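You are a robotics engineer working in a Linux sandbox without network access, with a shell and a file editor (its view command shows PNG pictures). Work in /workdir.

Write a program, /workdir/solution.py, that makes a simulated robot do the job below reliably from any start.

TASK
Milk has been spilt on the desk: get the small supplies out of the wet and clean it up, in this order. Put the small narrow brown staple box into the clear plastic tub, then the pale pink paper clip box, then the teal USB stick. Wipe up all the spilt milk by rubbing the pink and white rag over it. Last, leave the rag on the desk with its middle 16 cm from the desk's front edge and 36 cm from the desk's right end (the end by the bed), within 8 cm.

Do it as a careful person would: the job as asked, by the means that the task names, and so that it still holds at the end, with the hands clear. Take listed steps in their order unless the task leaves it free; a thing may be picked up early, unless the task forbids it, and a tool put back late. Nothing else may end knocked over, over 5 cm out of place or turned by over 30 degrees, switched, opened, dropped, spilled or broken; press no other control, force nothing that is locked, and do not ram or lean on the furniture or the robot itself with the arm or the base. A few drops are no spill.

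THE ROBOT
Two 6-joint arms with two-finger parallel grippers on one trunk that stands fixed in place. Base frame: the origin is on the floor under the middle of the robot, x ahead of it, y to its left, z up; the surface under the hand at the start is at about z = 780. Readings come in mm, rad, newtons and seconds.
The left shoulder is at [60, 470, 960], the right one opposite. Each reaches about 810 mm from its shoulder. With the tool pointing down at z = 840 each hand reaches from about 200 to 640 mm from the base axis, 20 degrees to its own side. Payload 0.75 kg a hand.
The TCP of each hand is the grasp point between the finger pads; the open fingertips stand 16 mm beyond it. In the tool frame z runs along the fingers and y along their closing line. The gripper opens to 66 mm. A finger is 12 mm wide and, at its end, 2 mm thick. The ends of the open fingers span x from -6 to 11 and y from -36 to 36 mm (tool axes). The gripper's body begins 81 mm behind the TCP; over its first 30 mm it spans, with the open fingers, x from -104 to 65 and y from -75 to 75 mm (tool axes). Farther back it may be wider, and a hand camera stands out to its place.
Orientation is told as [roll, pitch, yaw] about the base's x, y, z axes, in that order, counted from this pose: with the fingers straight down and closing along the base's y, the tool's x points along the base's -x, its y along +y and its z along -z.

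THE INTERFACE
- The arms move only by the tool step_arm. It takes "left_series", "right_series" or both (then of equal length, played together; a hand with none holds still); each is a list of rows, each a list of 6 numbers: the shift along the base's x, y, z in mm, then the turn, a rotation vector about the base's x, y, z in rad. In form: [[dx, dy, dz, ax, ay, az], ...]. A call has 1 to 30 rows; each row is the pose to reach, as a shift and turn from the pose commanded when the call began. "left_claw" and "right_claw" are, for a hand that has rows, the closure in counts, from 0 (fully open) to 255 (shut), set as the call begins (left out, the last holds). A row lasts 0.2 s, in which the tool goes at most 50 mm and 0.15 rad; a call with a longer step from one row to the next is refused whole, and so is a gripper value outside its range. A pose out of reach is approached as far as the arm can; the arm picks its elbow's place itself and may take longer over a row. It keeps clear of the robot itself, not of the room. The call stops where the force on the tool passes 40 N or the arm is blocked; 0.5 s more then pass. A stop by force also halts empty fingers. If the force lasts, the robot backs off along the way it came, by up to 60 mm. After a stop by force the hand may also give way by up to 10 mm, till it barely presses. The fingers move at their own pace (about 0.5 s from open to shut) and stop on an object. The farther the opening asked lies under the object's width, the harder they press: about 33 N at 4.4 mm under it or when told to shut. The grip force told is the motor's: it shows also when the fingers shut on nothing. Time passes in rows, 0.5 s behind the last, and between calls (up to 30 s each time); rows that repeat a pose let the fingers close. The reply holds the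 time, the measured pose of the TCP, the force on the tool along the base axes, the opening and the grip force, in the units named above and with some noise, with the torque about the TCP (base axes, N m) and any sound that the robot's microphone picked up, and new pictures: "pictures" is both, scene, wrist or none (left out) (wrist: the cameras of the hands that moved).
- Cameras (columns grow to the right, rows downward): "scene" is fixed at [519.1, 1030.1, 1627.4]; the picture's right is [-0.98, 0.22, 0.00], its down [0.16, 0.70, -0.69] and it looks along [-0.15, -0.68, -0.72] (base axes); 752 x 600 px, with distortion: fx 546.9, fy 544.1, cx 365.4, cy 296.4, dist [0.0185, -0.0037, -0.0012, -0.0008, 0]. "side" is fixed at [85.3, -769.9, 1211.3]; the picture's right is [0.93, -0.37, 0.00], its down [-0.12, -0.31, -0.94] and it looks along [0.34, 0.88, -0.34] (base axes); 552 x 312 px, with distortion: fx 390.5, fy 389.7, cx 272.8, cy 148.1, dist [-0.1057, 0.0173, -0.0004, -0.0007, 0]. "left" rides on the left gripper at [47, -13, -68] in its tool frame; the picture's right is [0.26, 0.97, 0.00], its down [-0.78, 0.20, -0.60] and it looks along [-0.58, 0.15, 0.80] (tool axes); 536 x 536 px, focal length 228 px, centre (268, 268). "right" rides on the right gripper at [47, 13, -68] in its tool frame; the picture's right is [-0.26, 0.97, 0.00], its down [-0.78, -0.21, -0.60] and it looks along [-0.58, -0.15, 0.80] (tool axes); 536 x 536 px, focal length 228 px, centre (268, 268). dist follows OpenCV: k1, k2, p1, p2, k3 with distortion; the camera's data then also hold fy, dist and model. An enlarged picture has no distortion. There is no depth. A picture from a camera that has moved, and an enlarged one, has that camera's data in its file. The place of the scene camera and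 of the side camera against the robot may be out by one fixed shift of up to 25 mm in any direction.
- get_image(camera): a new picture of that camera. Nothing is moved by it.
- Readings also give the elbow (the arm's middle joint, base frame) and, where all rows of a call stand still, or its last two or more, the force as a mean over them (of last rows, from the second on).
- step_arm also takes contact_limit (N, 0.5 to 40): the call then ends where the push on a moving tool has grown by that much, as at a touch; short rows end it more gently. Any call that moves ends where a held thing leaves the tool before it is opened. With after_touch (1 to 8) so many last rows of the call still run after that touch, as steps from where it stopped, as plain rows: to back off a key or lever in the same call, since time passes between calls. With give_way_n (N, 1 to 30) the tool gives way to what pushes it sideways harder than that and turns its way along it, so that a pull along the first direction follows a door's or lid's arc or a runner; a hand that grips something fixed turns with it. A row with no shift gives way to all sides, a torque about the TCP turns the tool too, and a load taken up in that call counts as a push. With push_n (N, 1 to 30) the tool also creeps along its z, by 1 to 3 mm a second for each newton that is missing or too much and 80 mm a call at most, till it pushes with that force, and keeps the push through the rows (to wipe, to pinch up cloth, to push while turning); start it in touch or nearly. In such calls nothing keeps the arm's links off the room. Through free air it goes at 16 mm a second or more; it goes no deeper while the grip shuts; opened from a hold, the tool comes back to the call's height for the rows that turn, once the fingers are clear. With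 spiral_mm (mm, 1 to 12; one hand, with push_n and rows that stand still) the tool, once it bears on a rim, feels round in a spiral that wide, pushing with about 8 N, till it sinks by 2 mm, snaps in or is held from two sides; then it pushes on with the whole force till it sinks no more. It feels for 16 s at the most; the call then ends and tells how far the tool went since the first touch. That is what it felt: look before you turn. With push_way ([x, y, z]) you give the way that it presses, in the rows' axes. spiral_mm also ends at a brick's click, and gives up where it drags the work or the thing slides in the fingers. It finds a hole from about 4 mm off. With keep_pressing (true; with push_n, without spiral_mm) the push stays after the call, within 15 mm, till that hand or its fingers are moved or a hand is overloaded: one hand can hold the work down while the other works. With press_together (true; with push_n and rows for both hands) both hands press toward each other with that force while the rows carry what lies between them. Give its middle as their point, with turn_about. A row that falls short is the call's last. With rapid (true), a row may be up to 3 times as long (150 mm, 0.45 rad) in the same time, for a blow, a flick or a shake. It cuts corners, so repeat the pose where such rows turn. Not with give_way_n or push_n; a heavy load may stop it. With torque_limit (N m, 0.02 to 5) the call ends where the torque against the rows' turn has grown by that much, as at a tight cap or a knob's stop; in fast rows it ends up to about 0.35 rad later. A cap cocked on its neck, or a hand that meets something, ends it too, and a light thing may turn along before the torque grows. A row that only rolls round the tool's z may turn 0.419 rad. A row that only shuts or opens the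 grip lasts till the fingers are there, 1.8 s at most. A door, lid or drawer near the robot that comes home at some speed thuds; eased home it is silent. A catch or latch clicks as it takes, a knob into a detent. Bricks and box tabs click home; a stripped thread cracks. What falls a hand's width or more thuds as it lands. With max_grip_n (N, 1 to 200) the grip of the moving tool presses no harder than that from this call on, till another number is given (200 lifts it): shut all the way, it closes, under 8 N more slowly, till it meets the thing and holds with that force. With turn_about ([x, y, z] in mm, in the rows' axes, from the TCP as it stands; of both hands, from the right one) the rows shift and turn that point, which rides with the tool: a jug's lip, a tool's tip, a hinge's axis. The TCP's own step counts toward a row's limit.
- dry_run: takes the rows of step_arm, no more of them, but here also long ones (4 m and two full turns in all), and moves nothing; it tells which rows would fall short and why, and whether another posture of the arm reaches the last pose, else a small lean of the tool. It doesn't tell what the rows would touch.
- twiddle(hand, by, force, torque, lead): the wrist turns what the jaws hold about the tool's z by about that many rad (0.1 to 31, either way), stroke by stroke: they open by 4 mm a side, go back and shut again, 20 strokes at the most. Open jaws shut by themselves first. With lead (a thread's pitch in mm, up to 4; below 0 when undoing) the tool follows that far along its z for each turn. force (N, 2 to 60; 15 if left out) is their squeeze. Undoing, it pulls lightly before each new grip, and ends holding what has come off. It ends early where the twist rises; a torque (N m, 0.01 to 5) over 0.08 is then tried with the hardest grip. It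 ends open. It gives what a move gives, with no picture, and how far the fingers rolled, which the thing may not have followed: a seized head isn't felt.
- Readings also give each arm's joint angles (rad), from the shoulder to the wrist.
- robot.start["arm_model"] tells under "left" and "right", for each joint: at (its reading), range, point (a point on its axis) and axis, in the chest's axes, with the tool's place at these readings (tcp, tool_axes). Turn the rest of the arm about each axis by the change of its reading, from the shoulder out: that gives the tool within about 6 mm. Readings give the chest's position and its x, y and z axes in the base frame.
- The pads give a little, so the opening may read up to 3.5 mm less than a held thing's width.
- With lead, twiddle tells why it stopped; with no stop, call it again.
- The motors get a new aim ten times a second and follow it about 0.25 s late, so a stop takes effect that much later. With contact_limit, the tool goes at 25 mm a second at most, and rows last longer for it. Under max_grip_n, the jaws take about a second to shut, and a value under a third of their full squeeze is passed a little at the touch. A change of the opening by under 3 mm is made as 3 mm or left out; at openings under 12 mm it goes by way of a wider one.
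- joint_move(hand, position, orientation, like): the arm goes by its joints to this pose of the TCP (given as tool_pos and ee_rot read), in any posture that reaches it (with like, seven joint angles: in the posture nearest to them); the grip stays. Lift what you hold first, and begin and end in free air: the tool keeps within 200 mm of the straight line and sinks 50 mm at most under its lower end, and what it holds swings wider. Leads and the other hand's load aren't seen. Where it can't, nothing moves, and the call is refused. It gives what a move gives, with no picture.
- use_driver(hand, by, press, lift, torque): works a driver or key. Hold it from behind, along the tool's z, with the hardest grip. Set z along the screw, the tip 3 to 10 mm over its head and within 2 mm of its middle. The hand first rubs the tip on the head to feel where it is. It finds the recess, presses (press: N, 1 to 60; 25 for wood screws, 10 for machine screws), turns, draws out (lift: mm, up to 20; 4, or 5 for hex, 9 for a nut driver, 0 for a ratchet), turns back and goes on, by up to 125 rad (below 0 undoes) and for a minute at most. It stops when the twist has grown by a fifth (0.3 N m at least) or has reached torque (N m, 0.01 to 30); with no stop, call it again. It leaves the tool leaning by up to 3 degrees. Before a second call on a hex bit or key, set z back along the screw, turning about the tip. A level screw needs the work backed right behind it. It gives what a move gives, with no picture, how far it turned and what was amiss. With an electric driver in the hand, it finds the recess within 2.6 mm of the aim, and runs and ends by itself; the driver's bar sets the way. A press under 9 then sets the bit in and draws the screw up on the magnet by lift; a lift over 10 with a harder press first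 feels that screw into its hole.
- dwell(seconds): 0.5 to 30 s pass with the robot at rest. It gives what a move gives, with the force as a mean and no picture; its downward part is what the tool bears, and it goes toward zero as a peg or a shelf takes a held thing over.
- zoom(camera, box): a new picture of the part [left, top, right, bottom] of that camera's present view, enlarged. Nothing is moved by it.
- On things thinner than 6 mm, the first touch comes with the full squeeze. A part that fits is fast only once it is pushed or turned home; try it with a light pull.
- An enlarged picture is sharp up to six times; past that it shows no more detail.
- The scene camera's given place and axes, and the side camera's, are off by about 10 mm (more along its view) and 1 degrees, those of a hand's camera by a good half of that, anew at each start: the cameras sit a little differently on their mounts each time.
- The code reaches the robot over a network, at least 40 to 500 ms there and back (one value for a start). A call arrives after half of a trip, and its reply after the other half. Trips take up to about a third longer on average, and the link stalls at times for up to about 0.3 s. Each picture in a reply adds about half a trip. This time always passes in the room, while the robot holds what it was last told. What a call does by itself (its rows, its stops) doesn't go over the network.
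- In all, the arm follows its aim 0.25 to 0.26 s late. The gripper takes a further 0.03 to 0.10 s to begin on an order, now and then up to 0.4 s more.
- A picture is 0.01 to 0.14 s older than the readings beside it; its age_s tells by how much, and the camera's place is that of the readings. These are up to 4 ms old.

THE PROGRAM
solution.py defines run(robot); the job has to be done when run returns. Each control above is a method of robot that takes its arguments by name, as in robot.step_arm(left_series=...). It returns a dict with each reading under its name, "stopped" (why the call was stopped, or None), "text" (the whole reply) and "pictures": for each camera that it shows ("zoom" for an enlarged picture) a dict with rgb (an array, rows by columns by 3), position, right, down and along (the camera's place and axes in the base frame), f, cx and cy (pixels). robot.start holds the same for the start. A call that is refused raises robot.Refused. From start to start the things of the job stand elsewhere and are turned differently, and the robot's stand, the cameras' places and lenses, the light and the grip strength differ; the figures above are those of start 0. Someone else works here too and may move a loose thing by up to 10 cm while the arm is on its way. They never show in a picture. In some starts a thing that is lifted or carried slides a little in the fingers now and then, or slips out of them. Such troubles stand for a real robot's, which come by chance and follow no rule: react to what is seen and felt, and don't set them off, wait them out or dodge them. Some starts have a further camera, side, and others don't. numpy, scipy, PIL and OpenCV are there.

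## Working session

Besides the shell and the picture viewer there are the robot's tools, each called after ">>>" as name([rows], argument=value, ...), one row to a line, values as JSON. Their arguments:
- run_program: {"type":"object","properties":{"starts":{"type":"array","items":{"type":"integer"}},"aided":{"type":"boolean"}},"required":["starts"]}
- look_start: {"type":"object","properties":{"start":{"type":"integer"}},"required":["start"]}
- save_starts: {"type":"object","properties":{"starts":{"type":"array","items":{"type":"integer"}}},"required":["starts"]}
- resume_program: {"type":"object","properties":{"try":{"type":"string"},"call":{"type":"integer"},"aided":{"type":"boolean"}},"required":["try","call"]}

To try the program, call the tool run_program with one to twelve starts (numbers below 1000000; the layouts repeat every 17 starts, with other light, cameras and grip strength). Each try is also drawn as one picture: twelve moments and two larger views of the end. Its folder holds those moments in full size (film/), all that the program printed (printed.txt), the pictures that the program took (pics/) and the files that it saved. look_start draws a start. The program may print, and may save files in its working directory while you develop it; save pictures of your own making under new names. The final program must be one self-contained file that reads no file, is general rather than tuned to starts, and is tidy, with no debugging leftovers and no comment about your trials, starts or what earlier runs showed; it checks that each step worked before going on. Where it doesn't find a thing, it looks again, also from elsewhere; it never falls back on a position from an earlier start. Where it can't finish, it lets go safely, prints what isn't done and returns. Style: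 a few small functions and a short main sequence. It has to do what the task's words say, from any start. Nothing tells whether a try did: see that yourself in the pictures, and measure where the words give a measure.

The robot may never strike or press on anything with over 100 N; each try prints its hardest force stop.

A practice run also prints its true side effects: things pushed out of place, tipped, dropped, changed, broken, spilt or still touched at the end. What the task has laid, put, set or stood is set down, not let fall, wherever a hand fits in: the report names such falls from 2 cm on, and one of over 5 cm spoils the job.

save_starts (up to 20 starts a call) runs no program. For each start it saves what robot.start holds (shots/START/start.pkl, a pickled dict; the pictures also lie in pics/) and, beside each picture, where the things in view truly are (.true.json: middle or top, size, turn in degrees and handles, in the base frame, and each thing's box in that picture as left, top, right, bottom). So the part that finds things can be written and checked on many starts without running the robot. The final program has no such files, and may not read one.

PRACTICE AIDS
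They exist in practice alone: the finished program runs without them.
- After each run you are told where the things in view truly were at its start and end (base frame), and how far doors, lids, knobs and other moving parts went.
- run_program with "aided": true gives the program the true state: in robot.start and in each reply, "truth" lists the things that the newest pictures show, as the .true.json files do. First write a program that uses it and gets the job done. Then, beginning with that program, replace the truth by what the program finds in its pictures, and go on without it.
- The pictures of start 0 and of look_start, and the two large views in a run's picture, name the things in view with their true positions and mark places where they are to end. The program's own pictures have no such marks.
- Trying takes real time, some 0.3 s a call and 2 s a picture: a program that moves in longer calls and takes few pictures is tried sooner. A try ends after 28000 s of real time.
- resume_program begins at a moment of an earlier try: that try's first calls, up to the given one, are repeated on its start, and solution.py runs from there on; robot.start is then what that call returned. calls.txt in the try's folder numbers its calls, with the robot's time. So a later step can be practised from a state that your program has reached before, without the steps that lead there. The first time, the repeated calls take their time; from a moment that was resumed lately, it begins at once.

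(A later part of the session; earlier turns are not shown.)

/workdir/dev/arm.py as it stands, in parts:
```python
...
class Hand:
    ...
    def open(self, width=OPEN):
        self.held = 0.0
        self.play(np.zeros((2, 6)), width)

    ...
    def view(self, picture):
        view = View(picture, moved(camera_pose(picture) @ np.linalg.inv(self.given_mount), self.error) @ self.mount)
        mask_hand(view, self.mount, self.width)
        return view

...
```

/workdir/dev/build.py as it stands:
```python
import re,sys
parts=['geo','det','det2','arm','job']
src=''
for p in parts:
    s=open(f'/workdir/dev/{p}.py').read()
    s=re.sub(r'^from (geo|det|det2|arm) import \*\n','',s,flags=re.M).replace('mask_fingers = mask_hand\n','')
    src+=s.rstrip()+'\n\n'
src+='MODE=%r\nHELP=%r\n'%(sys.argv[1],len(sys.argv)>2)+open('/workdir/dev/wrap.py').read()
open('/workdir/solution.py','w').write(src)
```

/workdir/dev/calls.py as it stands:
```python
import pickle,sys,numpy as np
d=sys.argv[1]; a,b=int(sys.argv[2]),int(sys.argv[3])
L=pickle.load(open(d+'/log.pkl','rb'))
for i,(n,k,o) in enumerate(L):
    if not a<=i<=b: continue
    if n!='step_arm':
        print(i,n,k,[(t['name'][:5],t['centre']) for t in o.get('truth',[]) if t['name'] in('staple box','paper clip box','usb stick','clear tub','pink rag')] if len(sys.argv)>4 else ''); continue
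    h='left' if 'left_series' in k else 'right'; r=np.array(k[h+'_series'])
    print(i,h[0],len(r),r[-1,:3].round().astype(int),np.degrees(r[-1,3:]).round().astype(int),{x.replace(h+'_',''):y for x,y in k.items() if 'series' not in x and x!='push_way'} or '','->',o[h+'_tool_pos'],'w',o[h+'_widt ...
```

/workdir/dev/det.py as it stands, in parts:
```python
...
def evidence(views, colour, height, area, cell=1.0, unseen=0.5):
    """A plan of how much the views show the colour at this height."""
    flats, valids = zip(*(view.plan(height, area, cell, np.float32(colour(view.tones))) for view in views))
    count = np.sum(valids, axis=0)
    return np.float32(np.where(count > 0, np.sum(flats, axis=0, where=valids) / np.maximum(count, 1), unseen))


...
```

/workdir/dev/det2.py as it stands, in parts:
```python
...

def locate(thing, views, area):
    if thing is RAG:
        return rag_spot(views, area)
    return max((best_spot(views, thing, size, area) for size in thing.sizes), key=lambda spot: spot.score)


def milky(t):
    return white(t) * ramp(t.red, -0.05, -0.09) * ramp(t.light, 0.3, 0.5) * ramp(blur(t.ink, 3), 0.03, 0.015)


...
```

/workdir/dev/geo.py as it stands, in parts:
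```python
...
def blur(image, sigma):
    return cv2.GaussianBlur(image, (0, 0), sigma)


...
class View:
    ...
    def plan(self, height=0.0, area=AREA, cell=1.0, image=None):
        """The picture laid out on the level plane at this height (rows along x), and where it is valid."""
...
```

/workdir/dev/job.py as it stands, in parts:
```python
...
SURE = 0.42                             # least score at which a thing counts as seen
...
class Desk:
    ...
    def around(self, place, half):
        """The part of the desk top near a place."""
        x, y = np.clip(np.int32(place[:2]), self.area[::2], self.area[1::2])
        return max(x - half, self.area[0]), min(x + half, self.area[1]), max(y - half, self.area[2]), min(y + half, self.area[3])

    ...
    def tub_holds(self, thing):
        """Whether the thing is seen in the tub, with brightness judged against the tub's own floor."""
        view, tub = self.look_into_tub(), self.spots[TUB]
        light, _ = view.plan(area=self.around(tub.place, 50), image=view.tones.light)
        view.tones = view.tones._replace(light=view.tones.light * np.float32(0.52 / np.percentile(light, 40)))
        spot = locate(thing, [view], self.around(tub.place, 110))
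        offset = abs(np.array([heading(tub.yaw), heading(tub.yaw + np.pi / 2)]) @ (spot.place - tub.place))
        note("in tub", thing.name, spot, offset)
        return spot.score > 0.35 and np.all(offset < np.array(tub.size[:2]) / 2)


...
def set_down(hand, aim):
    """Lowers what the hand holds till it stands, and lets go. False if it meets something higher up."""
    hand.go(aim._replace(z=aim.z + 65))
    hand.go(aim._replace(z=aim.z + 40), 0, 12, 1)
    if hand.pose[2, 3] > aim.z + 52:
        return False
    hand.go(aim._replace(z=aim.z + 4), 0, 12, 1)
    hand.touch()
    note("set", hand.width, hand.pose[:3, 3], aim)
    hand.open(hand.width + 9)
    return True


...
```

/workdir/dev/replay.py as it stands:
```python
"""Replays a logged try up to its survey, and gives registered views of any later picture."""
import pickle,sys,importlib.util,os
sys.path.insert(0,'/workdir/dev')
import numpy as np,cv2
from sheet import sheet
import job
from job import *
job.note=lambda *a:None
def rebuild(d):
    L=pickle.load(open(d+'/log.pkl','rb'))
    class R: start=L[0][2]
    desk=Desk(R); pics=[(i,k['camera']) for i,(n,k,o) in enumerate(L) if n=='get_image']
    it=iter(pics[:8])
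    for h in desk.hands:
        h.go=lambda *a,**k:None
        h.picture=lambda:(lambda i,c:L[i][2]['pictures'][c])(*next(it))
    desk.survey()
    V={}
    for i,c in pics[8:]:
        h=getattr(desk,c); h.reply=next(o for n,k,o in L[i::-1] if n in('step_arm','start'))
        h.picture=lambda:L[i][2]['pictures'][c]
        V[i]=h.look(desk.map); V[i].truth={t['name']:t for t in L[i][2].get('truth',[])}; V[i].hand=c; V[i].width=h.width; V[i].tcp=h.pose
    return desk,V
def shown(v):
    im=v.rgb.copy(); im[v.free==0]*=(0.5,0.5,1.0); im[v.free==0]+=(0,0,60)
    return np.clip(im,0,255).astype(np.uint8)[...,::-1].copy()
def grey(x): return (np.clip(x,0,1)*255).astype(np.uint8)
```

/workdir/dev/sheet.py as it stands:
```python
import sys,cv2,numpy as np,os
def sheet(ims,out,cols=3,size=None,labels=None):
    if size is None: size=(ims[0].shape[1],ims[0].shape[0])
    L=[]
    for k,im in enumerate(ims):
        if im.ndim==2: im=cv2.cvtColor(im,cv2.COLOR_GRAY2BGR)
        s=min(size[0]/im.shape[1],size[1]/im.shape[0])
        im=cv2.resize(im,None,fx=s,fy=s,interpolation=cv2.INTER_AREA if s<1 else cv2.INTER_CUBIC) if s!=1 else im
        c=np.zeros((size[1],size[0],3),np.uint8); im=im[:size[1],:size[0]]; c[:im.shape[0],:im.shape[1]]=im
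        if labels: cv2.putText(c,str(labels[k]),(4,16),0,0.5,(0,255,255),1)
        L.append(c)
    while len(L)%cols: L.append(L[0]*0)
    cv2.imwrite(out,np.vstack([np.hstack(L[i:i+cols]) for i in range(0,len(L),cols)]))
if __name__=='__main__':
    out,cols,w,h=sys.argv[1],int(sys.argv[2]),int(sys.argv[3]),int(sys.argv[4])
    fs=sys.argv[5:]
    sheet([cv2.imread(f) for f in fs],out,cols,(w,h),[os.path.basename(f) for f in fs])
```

```bash
cd /workdir/dev; python3 - <<'E'
s=open('job.py').read()
s=s.replace('''        light, _ = view.plan(area=self.around(tub.place, 50), image=view.tones.light)
        view.tones = view.tones._replace(light=view.tones.light * np.float32(0.52 / np.percentile(light, 40)))
''','''        floor = np.percentile(view.plan(area=self.around(tub.place, 45), image=view.tones.light)[0], 40)
        view.tones = view.tones._replace(light=0.45 * (view.tones.light / floor) ** 2)
''').replace('spot.score > 0.35 and','spot.score > SURE and').replace('hand.width + 9','hand.width + 7')
open('job.py','w').write(s)
s=open('det2.py').read()
print(s[s.index('def locate'):s.index('def milky')])
E
cd ..; python3 dev/build.py all
```

```text
def locate(thing, views, area):
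    if thing is RAG:
        return rag_spot(views, area)
    return max((best_spot(views, thing, size, area) for size in thing.sizes), key=lambda spot: spot.score)
```

>>> run_program(starts=[14,0], aided=true)

```text
start 14: the program ran to its end; ended at 124 s after 76 calls; force stops 0; side effects: none; picture: runs/014_start14/film.png
truly, at the start (base frame, mm): staple box middle [516.0, -22.0, 793.0], turned -23.0 degrees; clear tub middle [355.0, 305.0, 810.0], turned -95.0 degrees; paper clip box middle [480.0, 134.0, 791.0], turned 15.0 degrees; usb stick middle [325.0, 49.0, 784.0], turned -90.0 degrees; pink rag middle [619.0, -217.0, 788.0], its own corners [[537.0, -151.0, 781.0], [585.0, -273.0, 781.0], [696.0, -292.0, 785.0], [697.0, -140.0, 781.0]], 46% lying open; front desk strip top [405.0, 335.0, 780.0], turned -90.0 degrees; near power lead middle [636.0, 353.0, 786.0]; crumpled plastic bag middle [646.0, 338.0, 784.0], its own corners [[559.0, 441.0, 787.0], [569.0, 252.0, 780.0], [730.0, 234.0, 781.0], [728.0, 433.0, 780.0]], 80% lying open; video lead middle [707.0, 154.0, 784.0]; near lead plug middle [659.0, 333.0, 800.0], turned 35.0 degrees
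truly, at the end (base frame, mm): staple box middle [431.0, 609.0, 793.0], turned 7.0 degrees; clear tub middle [355.0, 305.0, 810.0], turned -95.0 degrees; paper clip box middle [480.0, 134.0, 791.0], turned 15.0 degrees; usb stick middle [325.0, 49.0, 784.0], turned -90.0 degrees; pink rag middle [619.0, -217.0, 788.0], its own corners [[537.0, -151.0, 781.0], [585.0, -273.0, 781.0], [696.0, -292.0, 785.0], [697.0, -140.0, 781.0]], 46% lying open; front desk strip top [405.0, 335.0, 780.0], turned -90.0 degrees; number pad dot key middle [785.0, -247.0, 796.0], slid to -0.0 (shut 0.0, open 3.0); number pad zero key middle [785.0, -219.0, 796.0], slid to -0.0 (shut 0.0, open 3.0); right key middle [785.0, -186.0, 796.0], slid to -0.0 (shut 0.0, open 3.0); number pad enter key middle [795.0, -266.0, 796.0], slid to -0.0 (shut 0.0, open 3.0); down key middle [785.0, -167.0, 796.0], slid to -0.0 (shut 0.0, open 3.0); left key middle [785.0, -148.0, 796.0], slid to -0.0 (shut 0.0, open 3.0); number pad three key middle [804.0, -247.0, 796.0], slid to -0.0 (shut 0.0, open 3.0); number pad two key middle [804.0, -229.0, 796.0], slid to -0.0 (shut 0.0, open 3.0); number pad one key middle [804.0, -210.0, 796.0], slid to -0.0 (shut 0.0, open 3.0); up key middle [804.0, -167.0, 796.0], slid to -0.0 (shut 0.0, open 3.0)
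truly, parts that move: lower blue folder cover turns from 0 (shut) to 178 (open) degrees: -0 at the start, -0 to -0 on the way, -0 at the end; upper blue folder cover turns from 0 (shut) to 178 (open) degrees: -0 at the start, -0 to -0 on the way, -0 at the end; right key slides from 0 (shut) to 3 (open) mm: -0 at the start, -0 to -0 on the way, -0 at the end; number pad zero key slides from 0 (shut) to 3 (open) mm: -0 at the start, -0 to -0 on the way, -0 at the end; number pad dot key slides from 0 (shut) to 3 (open) mm: -0 at the start, -0 to -0 on the way, -0 at the end; left key slides from 0 (shut) to 3 (open) mm: -0 at the start, -0 to -0 on the way, -0 at the end; down key slides from 0 (shut) to 3 (open) mm: -0 at the start, -0 to -0 on the way, -0 at the end; number pad enter key slides from 0 (shut) to 3 (open) mm: -0 at the start, -0 to -0 on the way, -0 at the end
on.py", line 901, in run
    try: _run(_Spy(robot))
         ~~~~^^^^^^^^^^^^^
  File "solution.py", line 875, in run
    stow(desk, thing, slot)
    ~~~~^^^^^^^^^^^^^^^^^^^
  File "solution.py", line 769, in stow
    desk.find(thing)
    ~~~~~~~~~^^^^^^^
  File "solution.py", line 651, in find
    raise Stuck(f"the {thing.name} isn't to be seen")
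<run_path>.Stuck: the staple box isn't to be seen

start 0: the program ran to its end; ended at 306 s after 180 calls; force stops 0; side effects: none; picture: runs/014_start0/film.png
truly, at the start (base frame, mm): staple box middle [412.0, -21.0, 793.0], turned 179.0 degrees; clear tub middle [365.0, 274.0, 810.0], turned -57.0 degrees; paper clip box middle [284.0, 57.0, 791.0], turned 12.0 degrees; usb stick middle [275.0, -51.0, 784.0], turned -90.0 degrees; pink rag middle [569.0, -317.0, 788.0], its own corners [[487.0, -251.0, 781.0], [535.0, -373.0, 781.0], [646.0, -392.0, 785.0], [647.0, -240.0, 781.0]], 46% lying open; front desk strip top [355.0, 235.0, 780.0], turned -90.0 degrees; near power lead middle [586.0, 254.0, 786.0]; crumpled plastic bag middle [596.0, 238.0, 784.0], its own corners [[509.0, 341.0, 787.0], [519.0, 152.0, 780.0], [680.0, 134.0, 781.0], [678.0, 334.0, 780.0]], 80% lying open; near lead plug middle [609.0, 233.0, 800.0], turned 35.0 degrees; video lead middle [657.0, 54.0, 784.0]; lower blue folder cover middle [674.0, -62.0, 796.0], turned to -0.0 degrees (shut 0.0, open 178.0); lower blue folder middle [673.0, -63.0, 794.0], turned -86.0 degrees; upper blue folder cover middle [689.0, -55.0, 801.0], turned to -0.0 degrees (shut 0.0, open 178.0); upper blue folder middle [688.0, -56.0, 799.0], turned -86.0 degrees; near lead connector middle [654.0, 268.0, 789.0], turned -174.0 degrees; top paper sheet middle [689.0, 15.0, 806.0], its own corners [[574.0, 101.0, 794.0], [594.0, -94.0, 796.0], [804.0, -72.0, 817.0], [783.0, 123.0, 815.0]], 100% lying open
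truly, at the end (base frame, mm): staple box middle [322.0, 255.0, 797.0], turned 125.0 degrees; clear tub middle [363.0, 274.0, 810.0], turned -56.0 degrees; paper clip box middle [358.0, 273.0, 795.0], turned 36.0 degrees; usb stick middle [397.0, 295.0, 788.0], turned 178.0 degrees; pink rag middle [387.0, -74.0, 792.0], its own corners [[363.0, -89.0, 781.0], [401.0, -147.0, 782.0], [444.0, -82.0, 781.0], [403.0, -37.0, 781.0]], 25% lying open; front desk strip top [355.0, 235.0, 780.0], turned -90.0 degrees; lower blue folder cover middle [674.0, -62.0, 796.0], turned to -0.0 degrees (shut 0.0, open 178.0); lower blue folder middle [673.0, -63.0, 794.0], turned -86.0 degrees; upper blue folder cover middle [689.0, -55.0, 801.0], turned to -0.0 degrees (shut 0.0, open 178.0); upper blue folder middle [688.0, -56.0, 799.0], turned -86.0 degrees; bottom paper sheet middle [688.0, 13.0, 805.0], its own corners [[576.0, 104.0, 794.0], [589.0, -92.0, 795.0], [800.0, -78.0, 816.0], [786.0, 118.0, 815.0]], 100% lying open; top paper sheet middle [689.0, 15.0, 806.0], its own corners [[574.0, 101.0, 794.0], [594.0, -94.0, 796.0], [804.0, -72.0, 817.0], [783.0, 123.0, 815.0]], 100% lying open; middle paper sheet middle [690.0, 15.0, 806.0], its own corners [[572.0, 98.0, 794.0], [598.0, -96.0, 797.0], [808.0, -67.0, 817.0], [781.0, 127.0, 815.0]], 100% lying open; video lead middle [657.0, 54.0, 784.0]; yellow folder cover middle [721.0, -53.0, 807.0], turned to -0.0 degrees (shut 0.0, open 178.0); yellow folder middle [720.0, -53.0, 805.0], turned -84.0 degrees
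truly, parts that move: lower blue folder cover turns from 0 (shut) to 178 (open) degrees: -0 at the start, -0 to -0 on the way, -0 at the end; upper blue folder cover turns from 0 (shut) to 178 (open) degrees: -0 at the start, -0 to -0 on the way, -0 at the end; down key slides from 0 (shut) to 3 (open) mm: -0 at the start, -0 to -0 on the way, -0 at the end; right key slides from 0 (shut) to 3 (open) mm: -0 at the start, -0 to -0 on the way, -0 at the end; socket one switch turns from -11 (shut) to 11 (open) degrees: -11 at the start, -11 to -11 on the way, -11 at the end; yellow folder cover turns from 0 (shut) to 178 (open) degrees: -0 at the start, -0 to -0 on the way, -0 at the end; number pad zero key slides from 0 (shut) to 3 (open) mm: -0 at the start, -0 to -0 on the way, -0 at the end; number pad dot key slides from 0 (shut) to 3 (open) mm: -0 at the start, -0 to -0 on the way, -0 at the end
```

```bash
cd /workdir; cat > dev/n.sh <<'E'
#!/bin/bash
# notes of a run, shortened
grep -v "^#[0-9]* spots" /workdir/runs/$1/notes.txt | sed 's/(160, 110, 60)//g; s/(62, 15, 26)//; s/(58, 40, 22)//; s/(40, 18, 8)//; s/paper clip box/clips/; s/staple box/staples/; s/USB stick/usb/' | cut -c1-${2:-120}
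E
chmod +x dev/n.sh; dev/n.sh 014_start14 | head -16; echo; dev/n.sh 014_start0 | tail -14
```

```text
#19 sees staples S([513.8 -20.1] 337.4  0.67)
#21 sees staples S([514.2 -20.5] 337.8  0.51)
#23 sees staples S([512.8 -20.7] 336.5  0.46)
#25 down [512.5 -20.8 805.8] A(512.8 -20.7 805.0 -23.5 30.0)
#36 set 14.2 [422.8 552.3 808.3] A(423 553 803.0 12.9 30.0)
#42 sees staples S([419.5 542.8] 13.7  0.77)
#44 sees staples S([419.6 542.7] 13.5  0.75)
#46 sees staples S([329.0 452.0] 351.0  0.00)
#51 sees staples S([253.0 352.0] 351.0  0.00)
#53 sees staples S([653.0 426.6] 184.0  0.05)
#55 sees staples S([463.8 505.8] 325.5  0.11)
#57 sees staples S([655.3 428.5] 186.6  0.06)
#59 sees staples S([500.7 149.3] 289.0  0.07)
#61 sees staples S([501.8 144.4] 289.3  0.04)
#63 sees staples S([630.2 297.4] 347.4  0.06)
#65 sees staples S([502.9 136.0] 291.1  0.06)

#111 tub S([366.5 271.0] 33.0  0.57) S([366.9 270.5] 33.2  0.25)
#117 set 17.3 [397.0 293.7 801.1] A(400.1 292.7 806.0 -57.0 0.00)
#122 sees tub S([366.5 271.2] 33.1  0.58)
#122 in tub usb S([396.7 296.9] 124.1  0.80) [39.3 5.0]
#126 sees rag S([566.0 -316.5] 0.00 () 1)
#128 under 0.89 0.91
#130 under 0.91 0.92
#133 pinch [566.8 -316.0 796.9] A(566.0 -316.5 816.0 16.9 0.00)
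#134 pinched 3.2
#148 milk left 0
#160 milk left 0
#171 milk left 0
#180 sees rag S([384.8 -79.7] 0.00 () 1)
#180 rag off [-0.21 -10.7]
```

View /workdir/runs/014_start0/film.png

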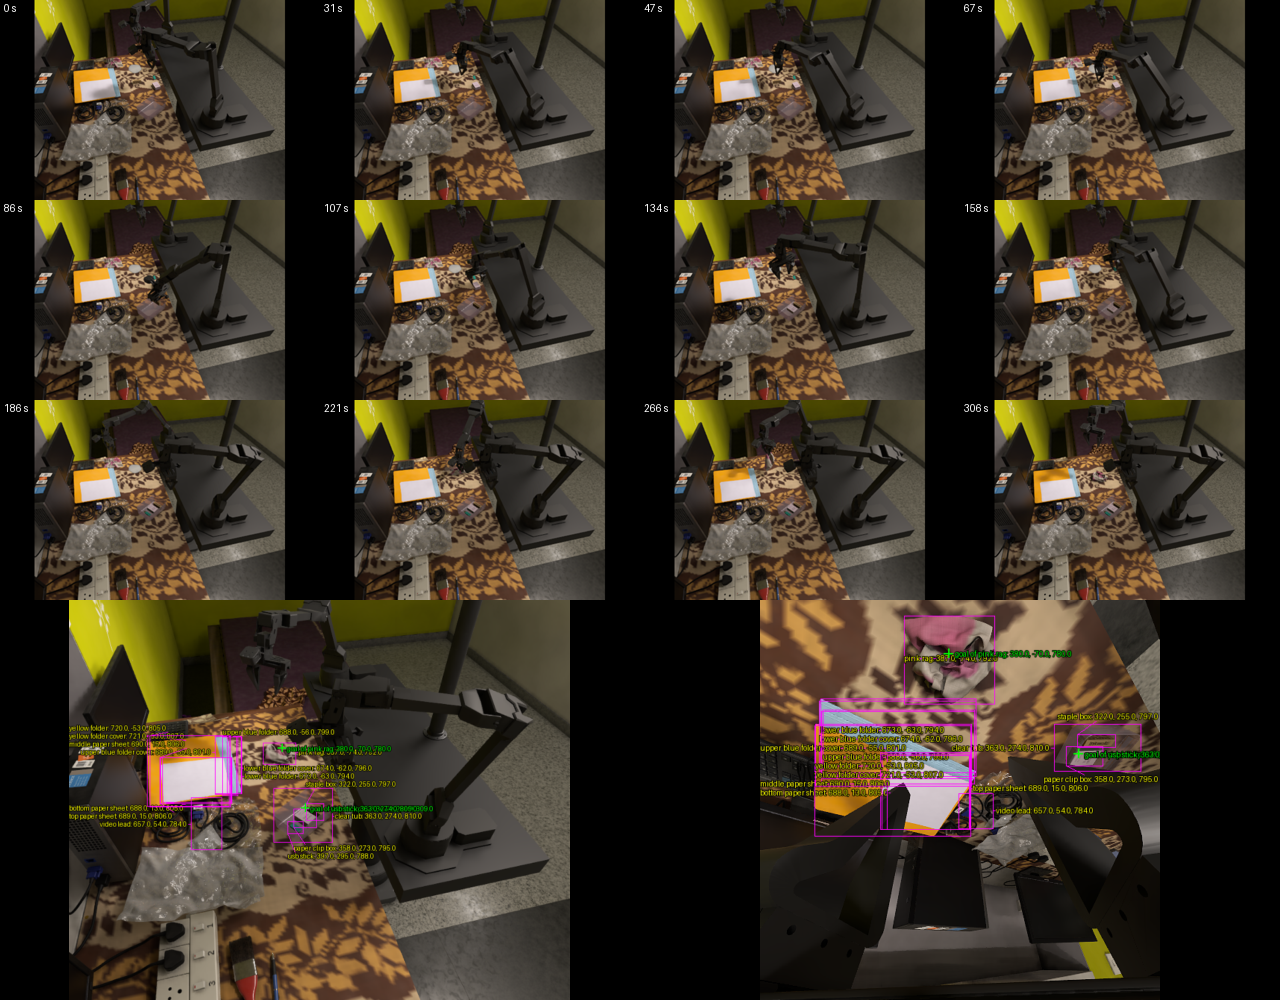

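```bash
cd /workdir/dev; cat > resid.py <<'E'
from replay import *
ims=[];lb=[]
for d in sys.argv[1:]:
    desk,V=rebuild('/workdir/runs/'+d); m=desk.milk.mean(0); a=tuple(np.int32([m[0]-140,m[0]+140,m[1]-140,m[1]+140]))
    N=[int(l.split()[0][1:]) for l in open(f'/workdir/runs/{d}/notes.txt') if 'milk left' in l]
    for name,v in [('before',desk.views[4])]+[(i,V[i]) for i in N+[max(V)]]:
        f,ok=v.plan(0,a,0.8); f=f*ok[...,None]*min(2.5,210/np.percentile(f[ok],90))
        im=f[...,::-1].clip(0,255).astype(np.uint8).copy()
        mk=np.zeros((280,280),np.uint8); p=np.int32(desk.milk-a[::2]); mk[p[:,0],p[:,1]]=1
        for c in cv2.findContours(cv2.resize(mk,im.shape[1::-1]),cv2.RETR_EXTERNAL,cv2.CHAIN_APPROX_NONE)[0]:
            for q in c[::14,0]: cv2.circle(im,tuple(map(int,q)),1,(0,255,0),-1)
        ims.append(im); lb.append(f'{d[9:]} {name}')
sheet(ims,'/workdir/view/a.png',5,(350,350),lb)
E
python3 resid.py 014_start0; python3 calls.py ../runs/014_start0 126 180 | cut -c1-150
```

```text
126 get_image {'camera': 'right'} 
127 r 5 [   3   11 -168] [-1  6 -1]  -> [569.5, -318.5, 905.2] w 65.9 0.1 F [3 1 7] 185.8  
128 get_image {'camera': 'right'} 
129 r 2 [ -1   5 -61] [ 0  1 -1]  -> [567.6, -313.7, 844.6] w 65.9 0.0 F [2 0 5] 187.5  
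130 get_image {'camera': 'right'} 
131 r 1 [  2   1 -27] [ 0  1 -1]  -> [568.8, -313.1, 816.0] w 65.9 0.1 F [-2 -2  4] 188.9  
132 r 8 [0 0 0] [0 0 0] {'push_n': 5} -> [570.4, -311.8, 798.4] w 65.9 0.0 F [-1 -1 11] 191.4  
133 r 8 [0 0 0] [0 0 0] {'push_n': 5} -> [570.3, -312.0, 798.3] w 65.9 0.0 F [ 3  1 11] 193.8  
134 r 4 [0 0 0] [0 0 0] {'max_grip_n': 200, 'push_n': 5, 'claw': 255} -> [570.0, -310.1, 798.4] w 3.2 33.1 F [-2  0  9] 197.2  
135 r 4 [  0  -2 158] [0 1 0]  -> [565.6, -312.9, 925.4] w 3.0 33.1 F [ 2  2 -8] 198.9  
136 r 1 [ 4  0 31] [ 1 -3  0]  -> [572.1, -312.7, 955.2] w 3.0 32.6 F [ 1  1 -8] 199.9  
137 r 6 [-217   55    1] [ 0  0 19]  -> [358.5, -259.0, 974.8] w 3.0 32.9 F [13  7  2] 201.8  
138 r 1 [ -3   1 -18] [0 0 1]  -> [354.1, -258.8, 961.5] w 3.0 32.6 F [10  4  3] 202.8  
139 r 6 [   1    1 -149] [-1  0  0]  -> [355.0, -256.5, 820.3] w 3.0 32.9 F [1 1 6] 204.8  
140 r 1 [ 0 -2 -8] [-1  1  0]  -> [351.1, -259.1, 809.6] w 3.0 32.5 F [-10  -6   3] 205.7  
141 r 8 [0 0 0] [0 0 0] {'push_n': 5} -> [354.1, -257.9, 800.2] w 3.0 33.3 F [-3 -2 13] 208.0  
142 r 29 [126  61   0] [0 0 0] {'push_n': 5} -> [479.5, -199.5, 799.4] w 3.0 32.7 F [-16 -11  10] 214.6  
143 r 28 [-135   63    0] [0 0 0] {'push_n': 5} -> [358.2, -135.6, 799.8] w 3.0 32.7 F [15  9 11] 221.1  
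144 r 4 [-14   0 157] [0 1 0]  -> [331.9, -137.1, 930.4] w 3.0 32.6 F [ 1  0 -8] 222.6  
145 r 1 [13  1 26] [ 2 -3  0]  -> [341.9, -133.5, 955.9] w 3.0 33.0 F [-1  1 -9] 223.6  
146 r 6 [  59 -212    0] [  0  -1 -36]  -> [403.7, -341.6, 968.0] w 3.0 33.0 F [15  5  0] 225.6  
147 l 11 [  32 -435   -5] [-23 -34 -60]  -> [330.4, -46.9, 1072.1] w 65.9 0.0 F [-9 19 -8] 228.6  
148 get_image {'camera': 'left'} 
149 l 11 [-33 425  -1] [20 33 57]  -> [301.1, 368.7, 1076.1] w 65.9 0.0 F [13 -6  6] 232.1  
150 r 4 [ 52  94 -12] [-1  3 28]  -> [454.3, -254.0, 962.9] w 3.0 33.3 F [-15  -8  -4] 233.6  
151 r 7 [   1    6 -151] [ 0 -1  2]  -> [457.5, -246.0, 817.6] w 3.0 33.2 F [3 1 5] 235.8  
152 r 8 [0 0 0] [0 0 0] {'push_n': 5} -> [458.5, -245.9, 799.8] w 3.0 33.0 F [ 0 -2 17] 238.1  
153 r 29 [-45 116   0] [0 0 0] {'push_n': 5} -> [415.4, -135.4, 800.5] w 3.0 33.1 F [-10 -15  11] 244.7  
154 r 29 [-66 -74   0] [0 0 0] {'push_n': 5} -> [346.8, -194.0, 799.9] w 3.0 33.4 F [ 8 15 11] 251.3  
155 r 4 [  3 -75   0] [0 0 0] {'push_n': 5} -> [351.2, -269.4, 799.4] w 3.0 33.7 F [ 9 13 11] 252.8  
156 r 4 [ -2   0 157] [-1  1 -1]  -> [343.3, -280.4, 936.2] w 3.0 33.1 F [ 2  0 -9] 254.4  
157 r 1 [ 6 11 20] [ 2 -2  1]  -> [350.3, -269.1, 956.4] w 3.0 32.4 F [ 3  0 -9] 255.4  
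158 r 4 [ 51 -76   0] [  0   0 -29]  -> [399.6, -341.5, 964.9] w 3.0 32.9 F [-8 -2 -4] 257.0  
159 l 11 [  32 -430    1] [-22 -32 -58]  -> [330.1, -54.8, 1072.0] w 65.9 0.0 F [-9 19 -7] 260.1  
160 get_image {'camera': 'left'} 
161 l 11 [-33 433  -1] [22 33 58]  -> [299.6, 372.6, 1076.3] w 65.9 0.0 F [12 -6  6] 263.6  
162 r 6 [ 39 205  -9] [-1  3 40]  -> [441.9, -140.5, 958.4] w 3.0 32.8 F [-16 -13  -5] 265.6  
163 r 6 [  -3    4 -146] [ 0 -1  2]  -> [440.7, -135.4, 817.5] w 3.0 32.8 F [3 1 5] 267.5  
164 r 8 [0 0 0] [0 0 0] {'push_n': 5} -> [441.8, -134.1, 801.4] w 3.0 33.0 F [ 2  0 12] 269.9  
165 r 29 [-117  -75    0] [0 0 0] {'push_n': 5} -> [326.4, -198.7, 799.7] w 3.0 33.0 F [10 16 11] 276.4  
166 r 28 [135 -59   0] [0 0 0] {'push_n': 5} -> [452.1, -264.0, 799.1] w 3.0 33.2 F [-17  -4  11] 282.8  
167 r 4 [  9   6 157] [-1  0 -1]  -> [465.5, -263.6, 929.7] w 3.0 32.6 F [ 2  0 -8] 284.4  
168 r 1 [-4  6 27] [ 1 -2  0]  -> [462.9, -258.6, 957.1] w 3.0 33.1 F [ 0 -1 -9] 285.3  
169 r 6 [-62 -86  -1] [  0   0 -41]  -> [402.3, -339.0, 968.7] w 3.0 32.6 F [15  6  1] 287.3  
170 l 11 [  32 -435    1] [-22 -33 -58]  -> [328.6, -53.3, 1072.9] w 65.9 0.0 F [-9 19 -7] 290.2  
171 get_image {'camera': 'left'} 
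172 l 11 [-32 431  -2] [22 33 58]  -> [300.3, 368.5, 1076.6] w 65.9 0.1 F [12 -5  6] 293.7  
173 r 7 [-14 274 -12] [ 0  3 50]  -> [387.7, -70.8, 961.7] w 3.0 33.3 F [-10 -11  -2] 296.1  
174 r 6 [   1    6 -149] [ 0 -2  2]  -> [389.4, -64.4, 818.1] w 3.0 33.0 F [2 0 5] 298.0  
175 r 8 [0 0 0] [0 0 0] {'push_n': 5} -> [390.3, -63.4, 801.2] w 3.0 33.1 F [ 2  2 12] 300.4  
176 r 2 [0 0 0] [0 0 0] {'claw': 0} -> [390.0, -61.8, 801.1] w 65.1 0.1 F [-2 -2 12] 301.9  
177 r 4 [ -2  -3 155] [-1  1 -1]  -> [385.7, -68.8, 923.0] w 65.6 0.0 F [ 1  0 -8] 303.5  
178 r 1 [ 3  4 33] [ 3 -2  0]  -> [389.1, -64.0, 957.3] w 65.6 0.1 F [-1  0 -8] 304.6  
179 r 3 [ 12 -10 113] [ 8 -7  0]  -> [404.1, -68.5, 1069.0] w 65.6 0.0 F [ 1  2 -7] 305.9  
180 get_image {'camera': 'right'} 
```

View /workdir/view/a.png

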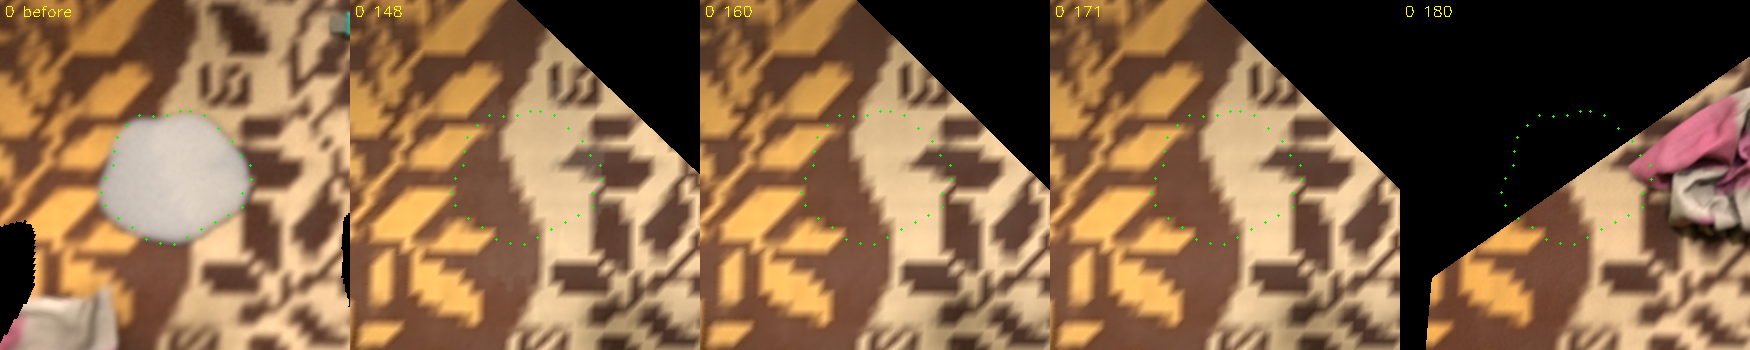

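```bash
cd /workdir/dev; cat > resid2.py <<'E'
from replay import *
ims=[];lb=[]
for d in sys.argv[1:]:
    desk,V=rebuild('/workdir/runs/'+d); m=desk.milk.mean(0); a=tuple(np.int32([m[0]-140,m[0]+140,m[1]-140,m[1]+140]))
    N=[int(l.split()[0][1:]) for l in open(f'/workdir/runs/{d}/notes.txt') if 'milk left' in l]
    P=[V[i].plan(0,a,0.7) for i in N]
    for i,(f,ok) in zip(N,P):
        g,ok2=P[-1]; ok=ok&ok2
        if i!=N[-1]:
            r=np.log(blur(f[...,2],2)+4)-np.log(blur(g[...,2],2)+4); r-=np.median(r[ok]); ims.append(grey(0.5+r*3*ok)); lb.append(f'{d[9:]} {i} minus last')
    for i in N:
        t=V[i].tones; ims.append(grey(V[i].plan(0,a,0.7,0.5-3*(t.yellow+0.55*t.red))[0])); lb.append(f'{i} greyness')
sheet(ims,'/workdir/view/a.png',5,(360,360),lb)
E
python3 resid2.py 014_start0
```

```text
(no output)
```

View /workdir/view/a.png

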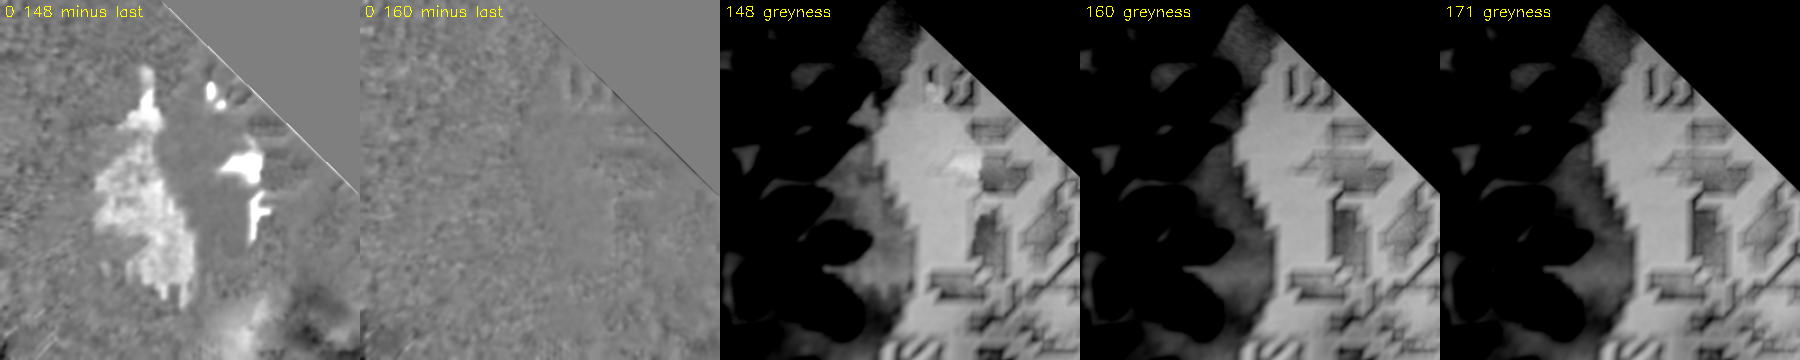

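```bash
cd /workdir/dev; cat > resid3.py <<'E'
from replay import *
for d in sys.argv[1:]:
    desk,V=rebuild('/workdir/runs/'+d); m=desk.milk.mean(0); a=desk.around(m,100)
    N=[int(l.split()[0][1:]) for l in open(f'/workdir/runs/{d}/notes.txt') if 'milk left' in l]
    P=[evidence([V[i]],lambda t:t.red+t.yellow,0,a,1.0,np.nan) for i in N]
    for p,q in zip(P,P[1:]):
        r=q-p; r=blur(np.nan_to_num(r-np.nanmedian(r)),3)
        print(d,[int((abs(r)>t).sum()) for t in(.02,.03,.04,.06,.08)],'max %.3f'%abs(r).max(),'unseen %.2f'%np.isnan(q).mean())
E
python3 resid3.py 014_start0
```

```text
014_start0 [11066, 9053, 7711, 4528, 1383] max 0.148 unseen 0.07
014_start0 [0, 0, 0, 0, 0] max 0.017 unseen 0.07
```

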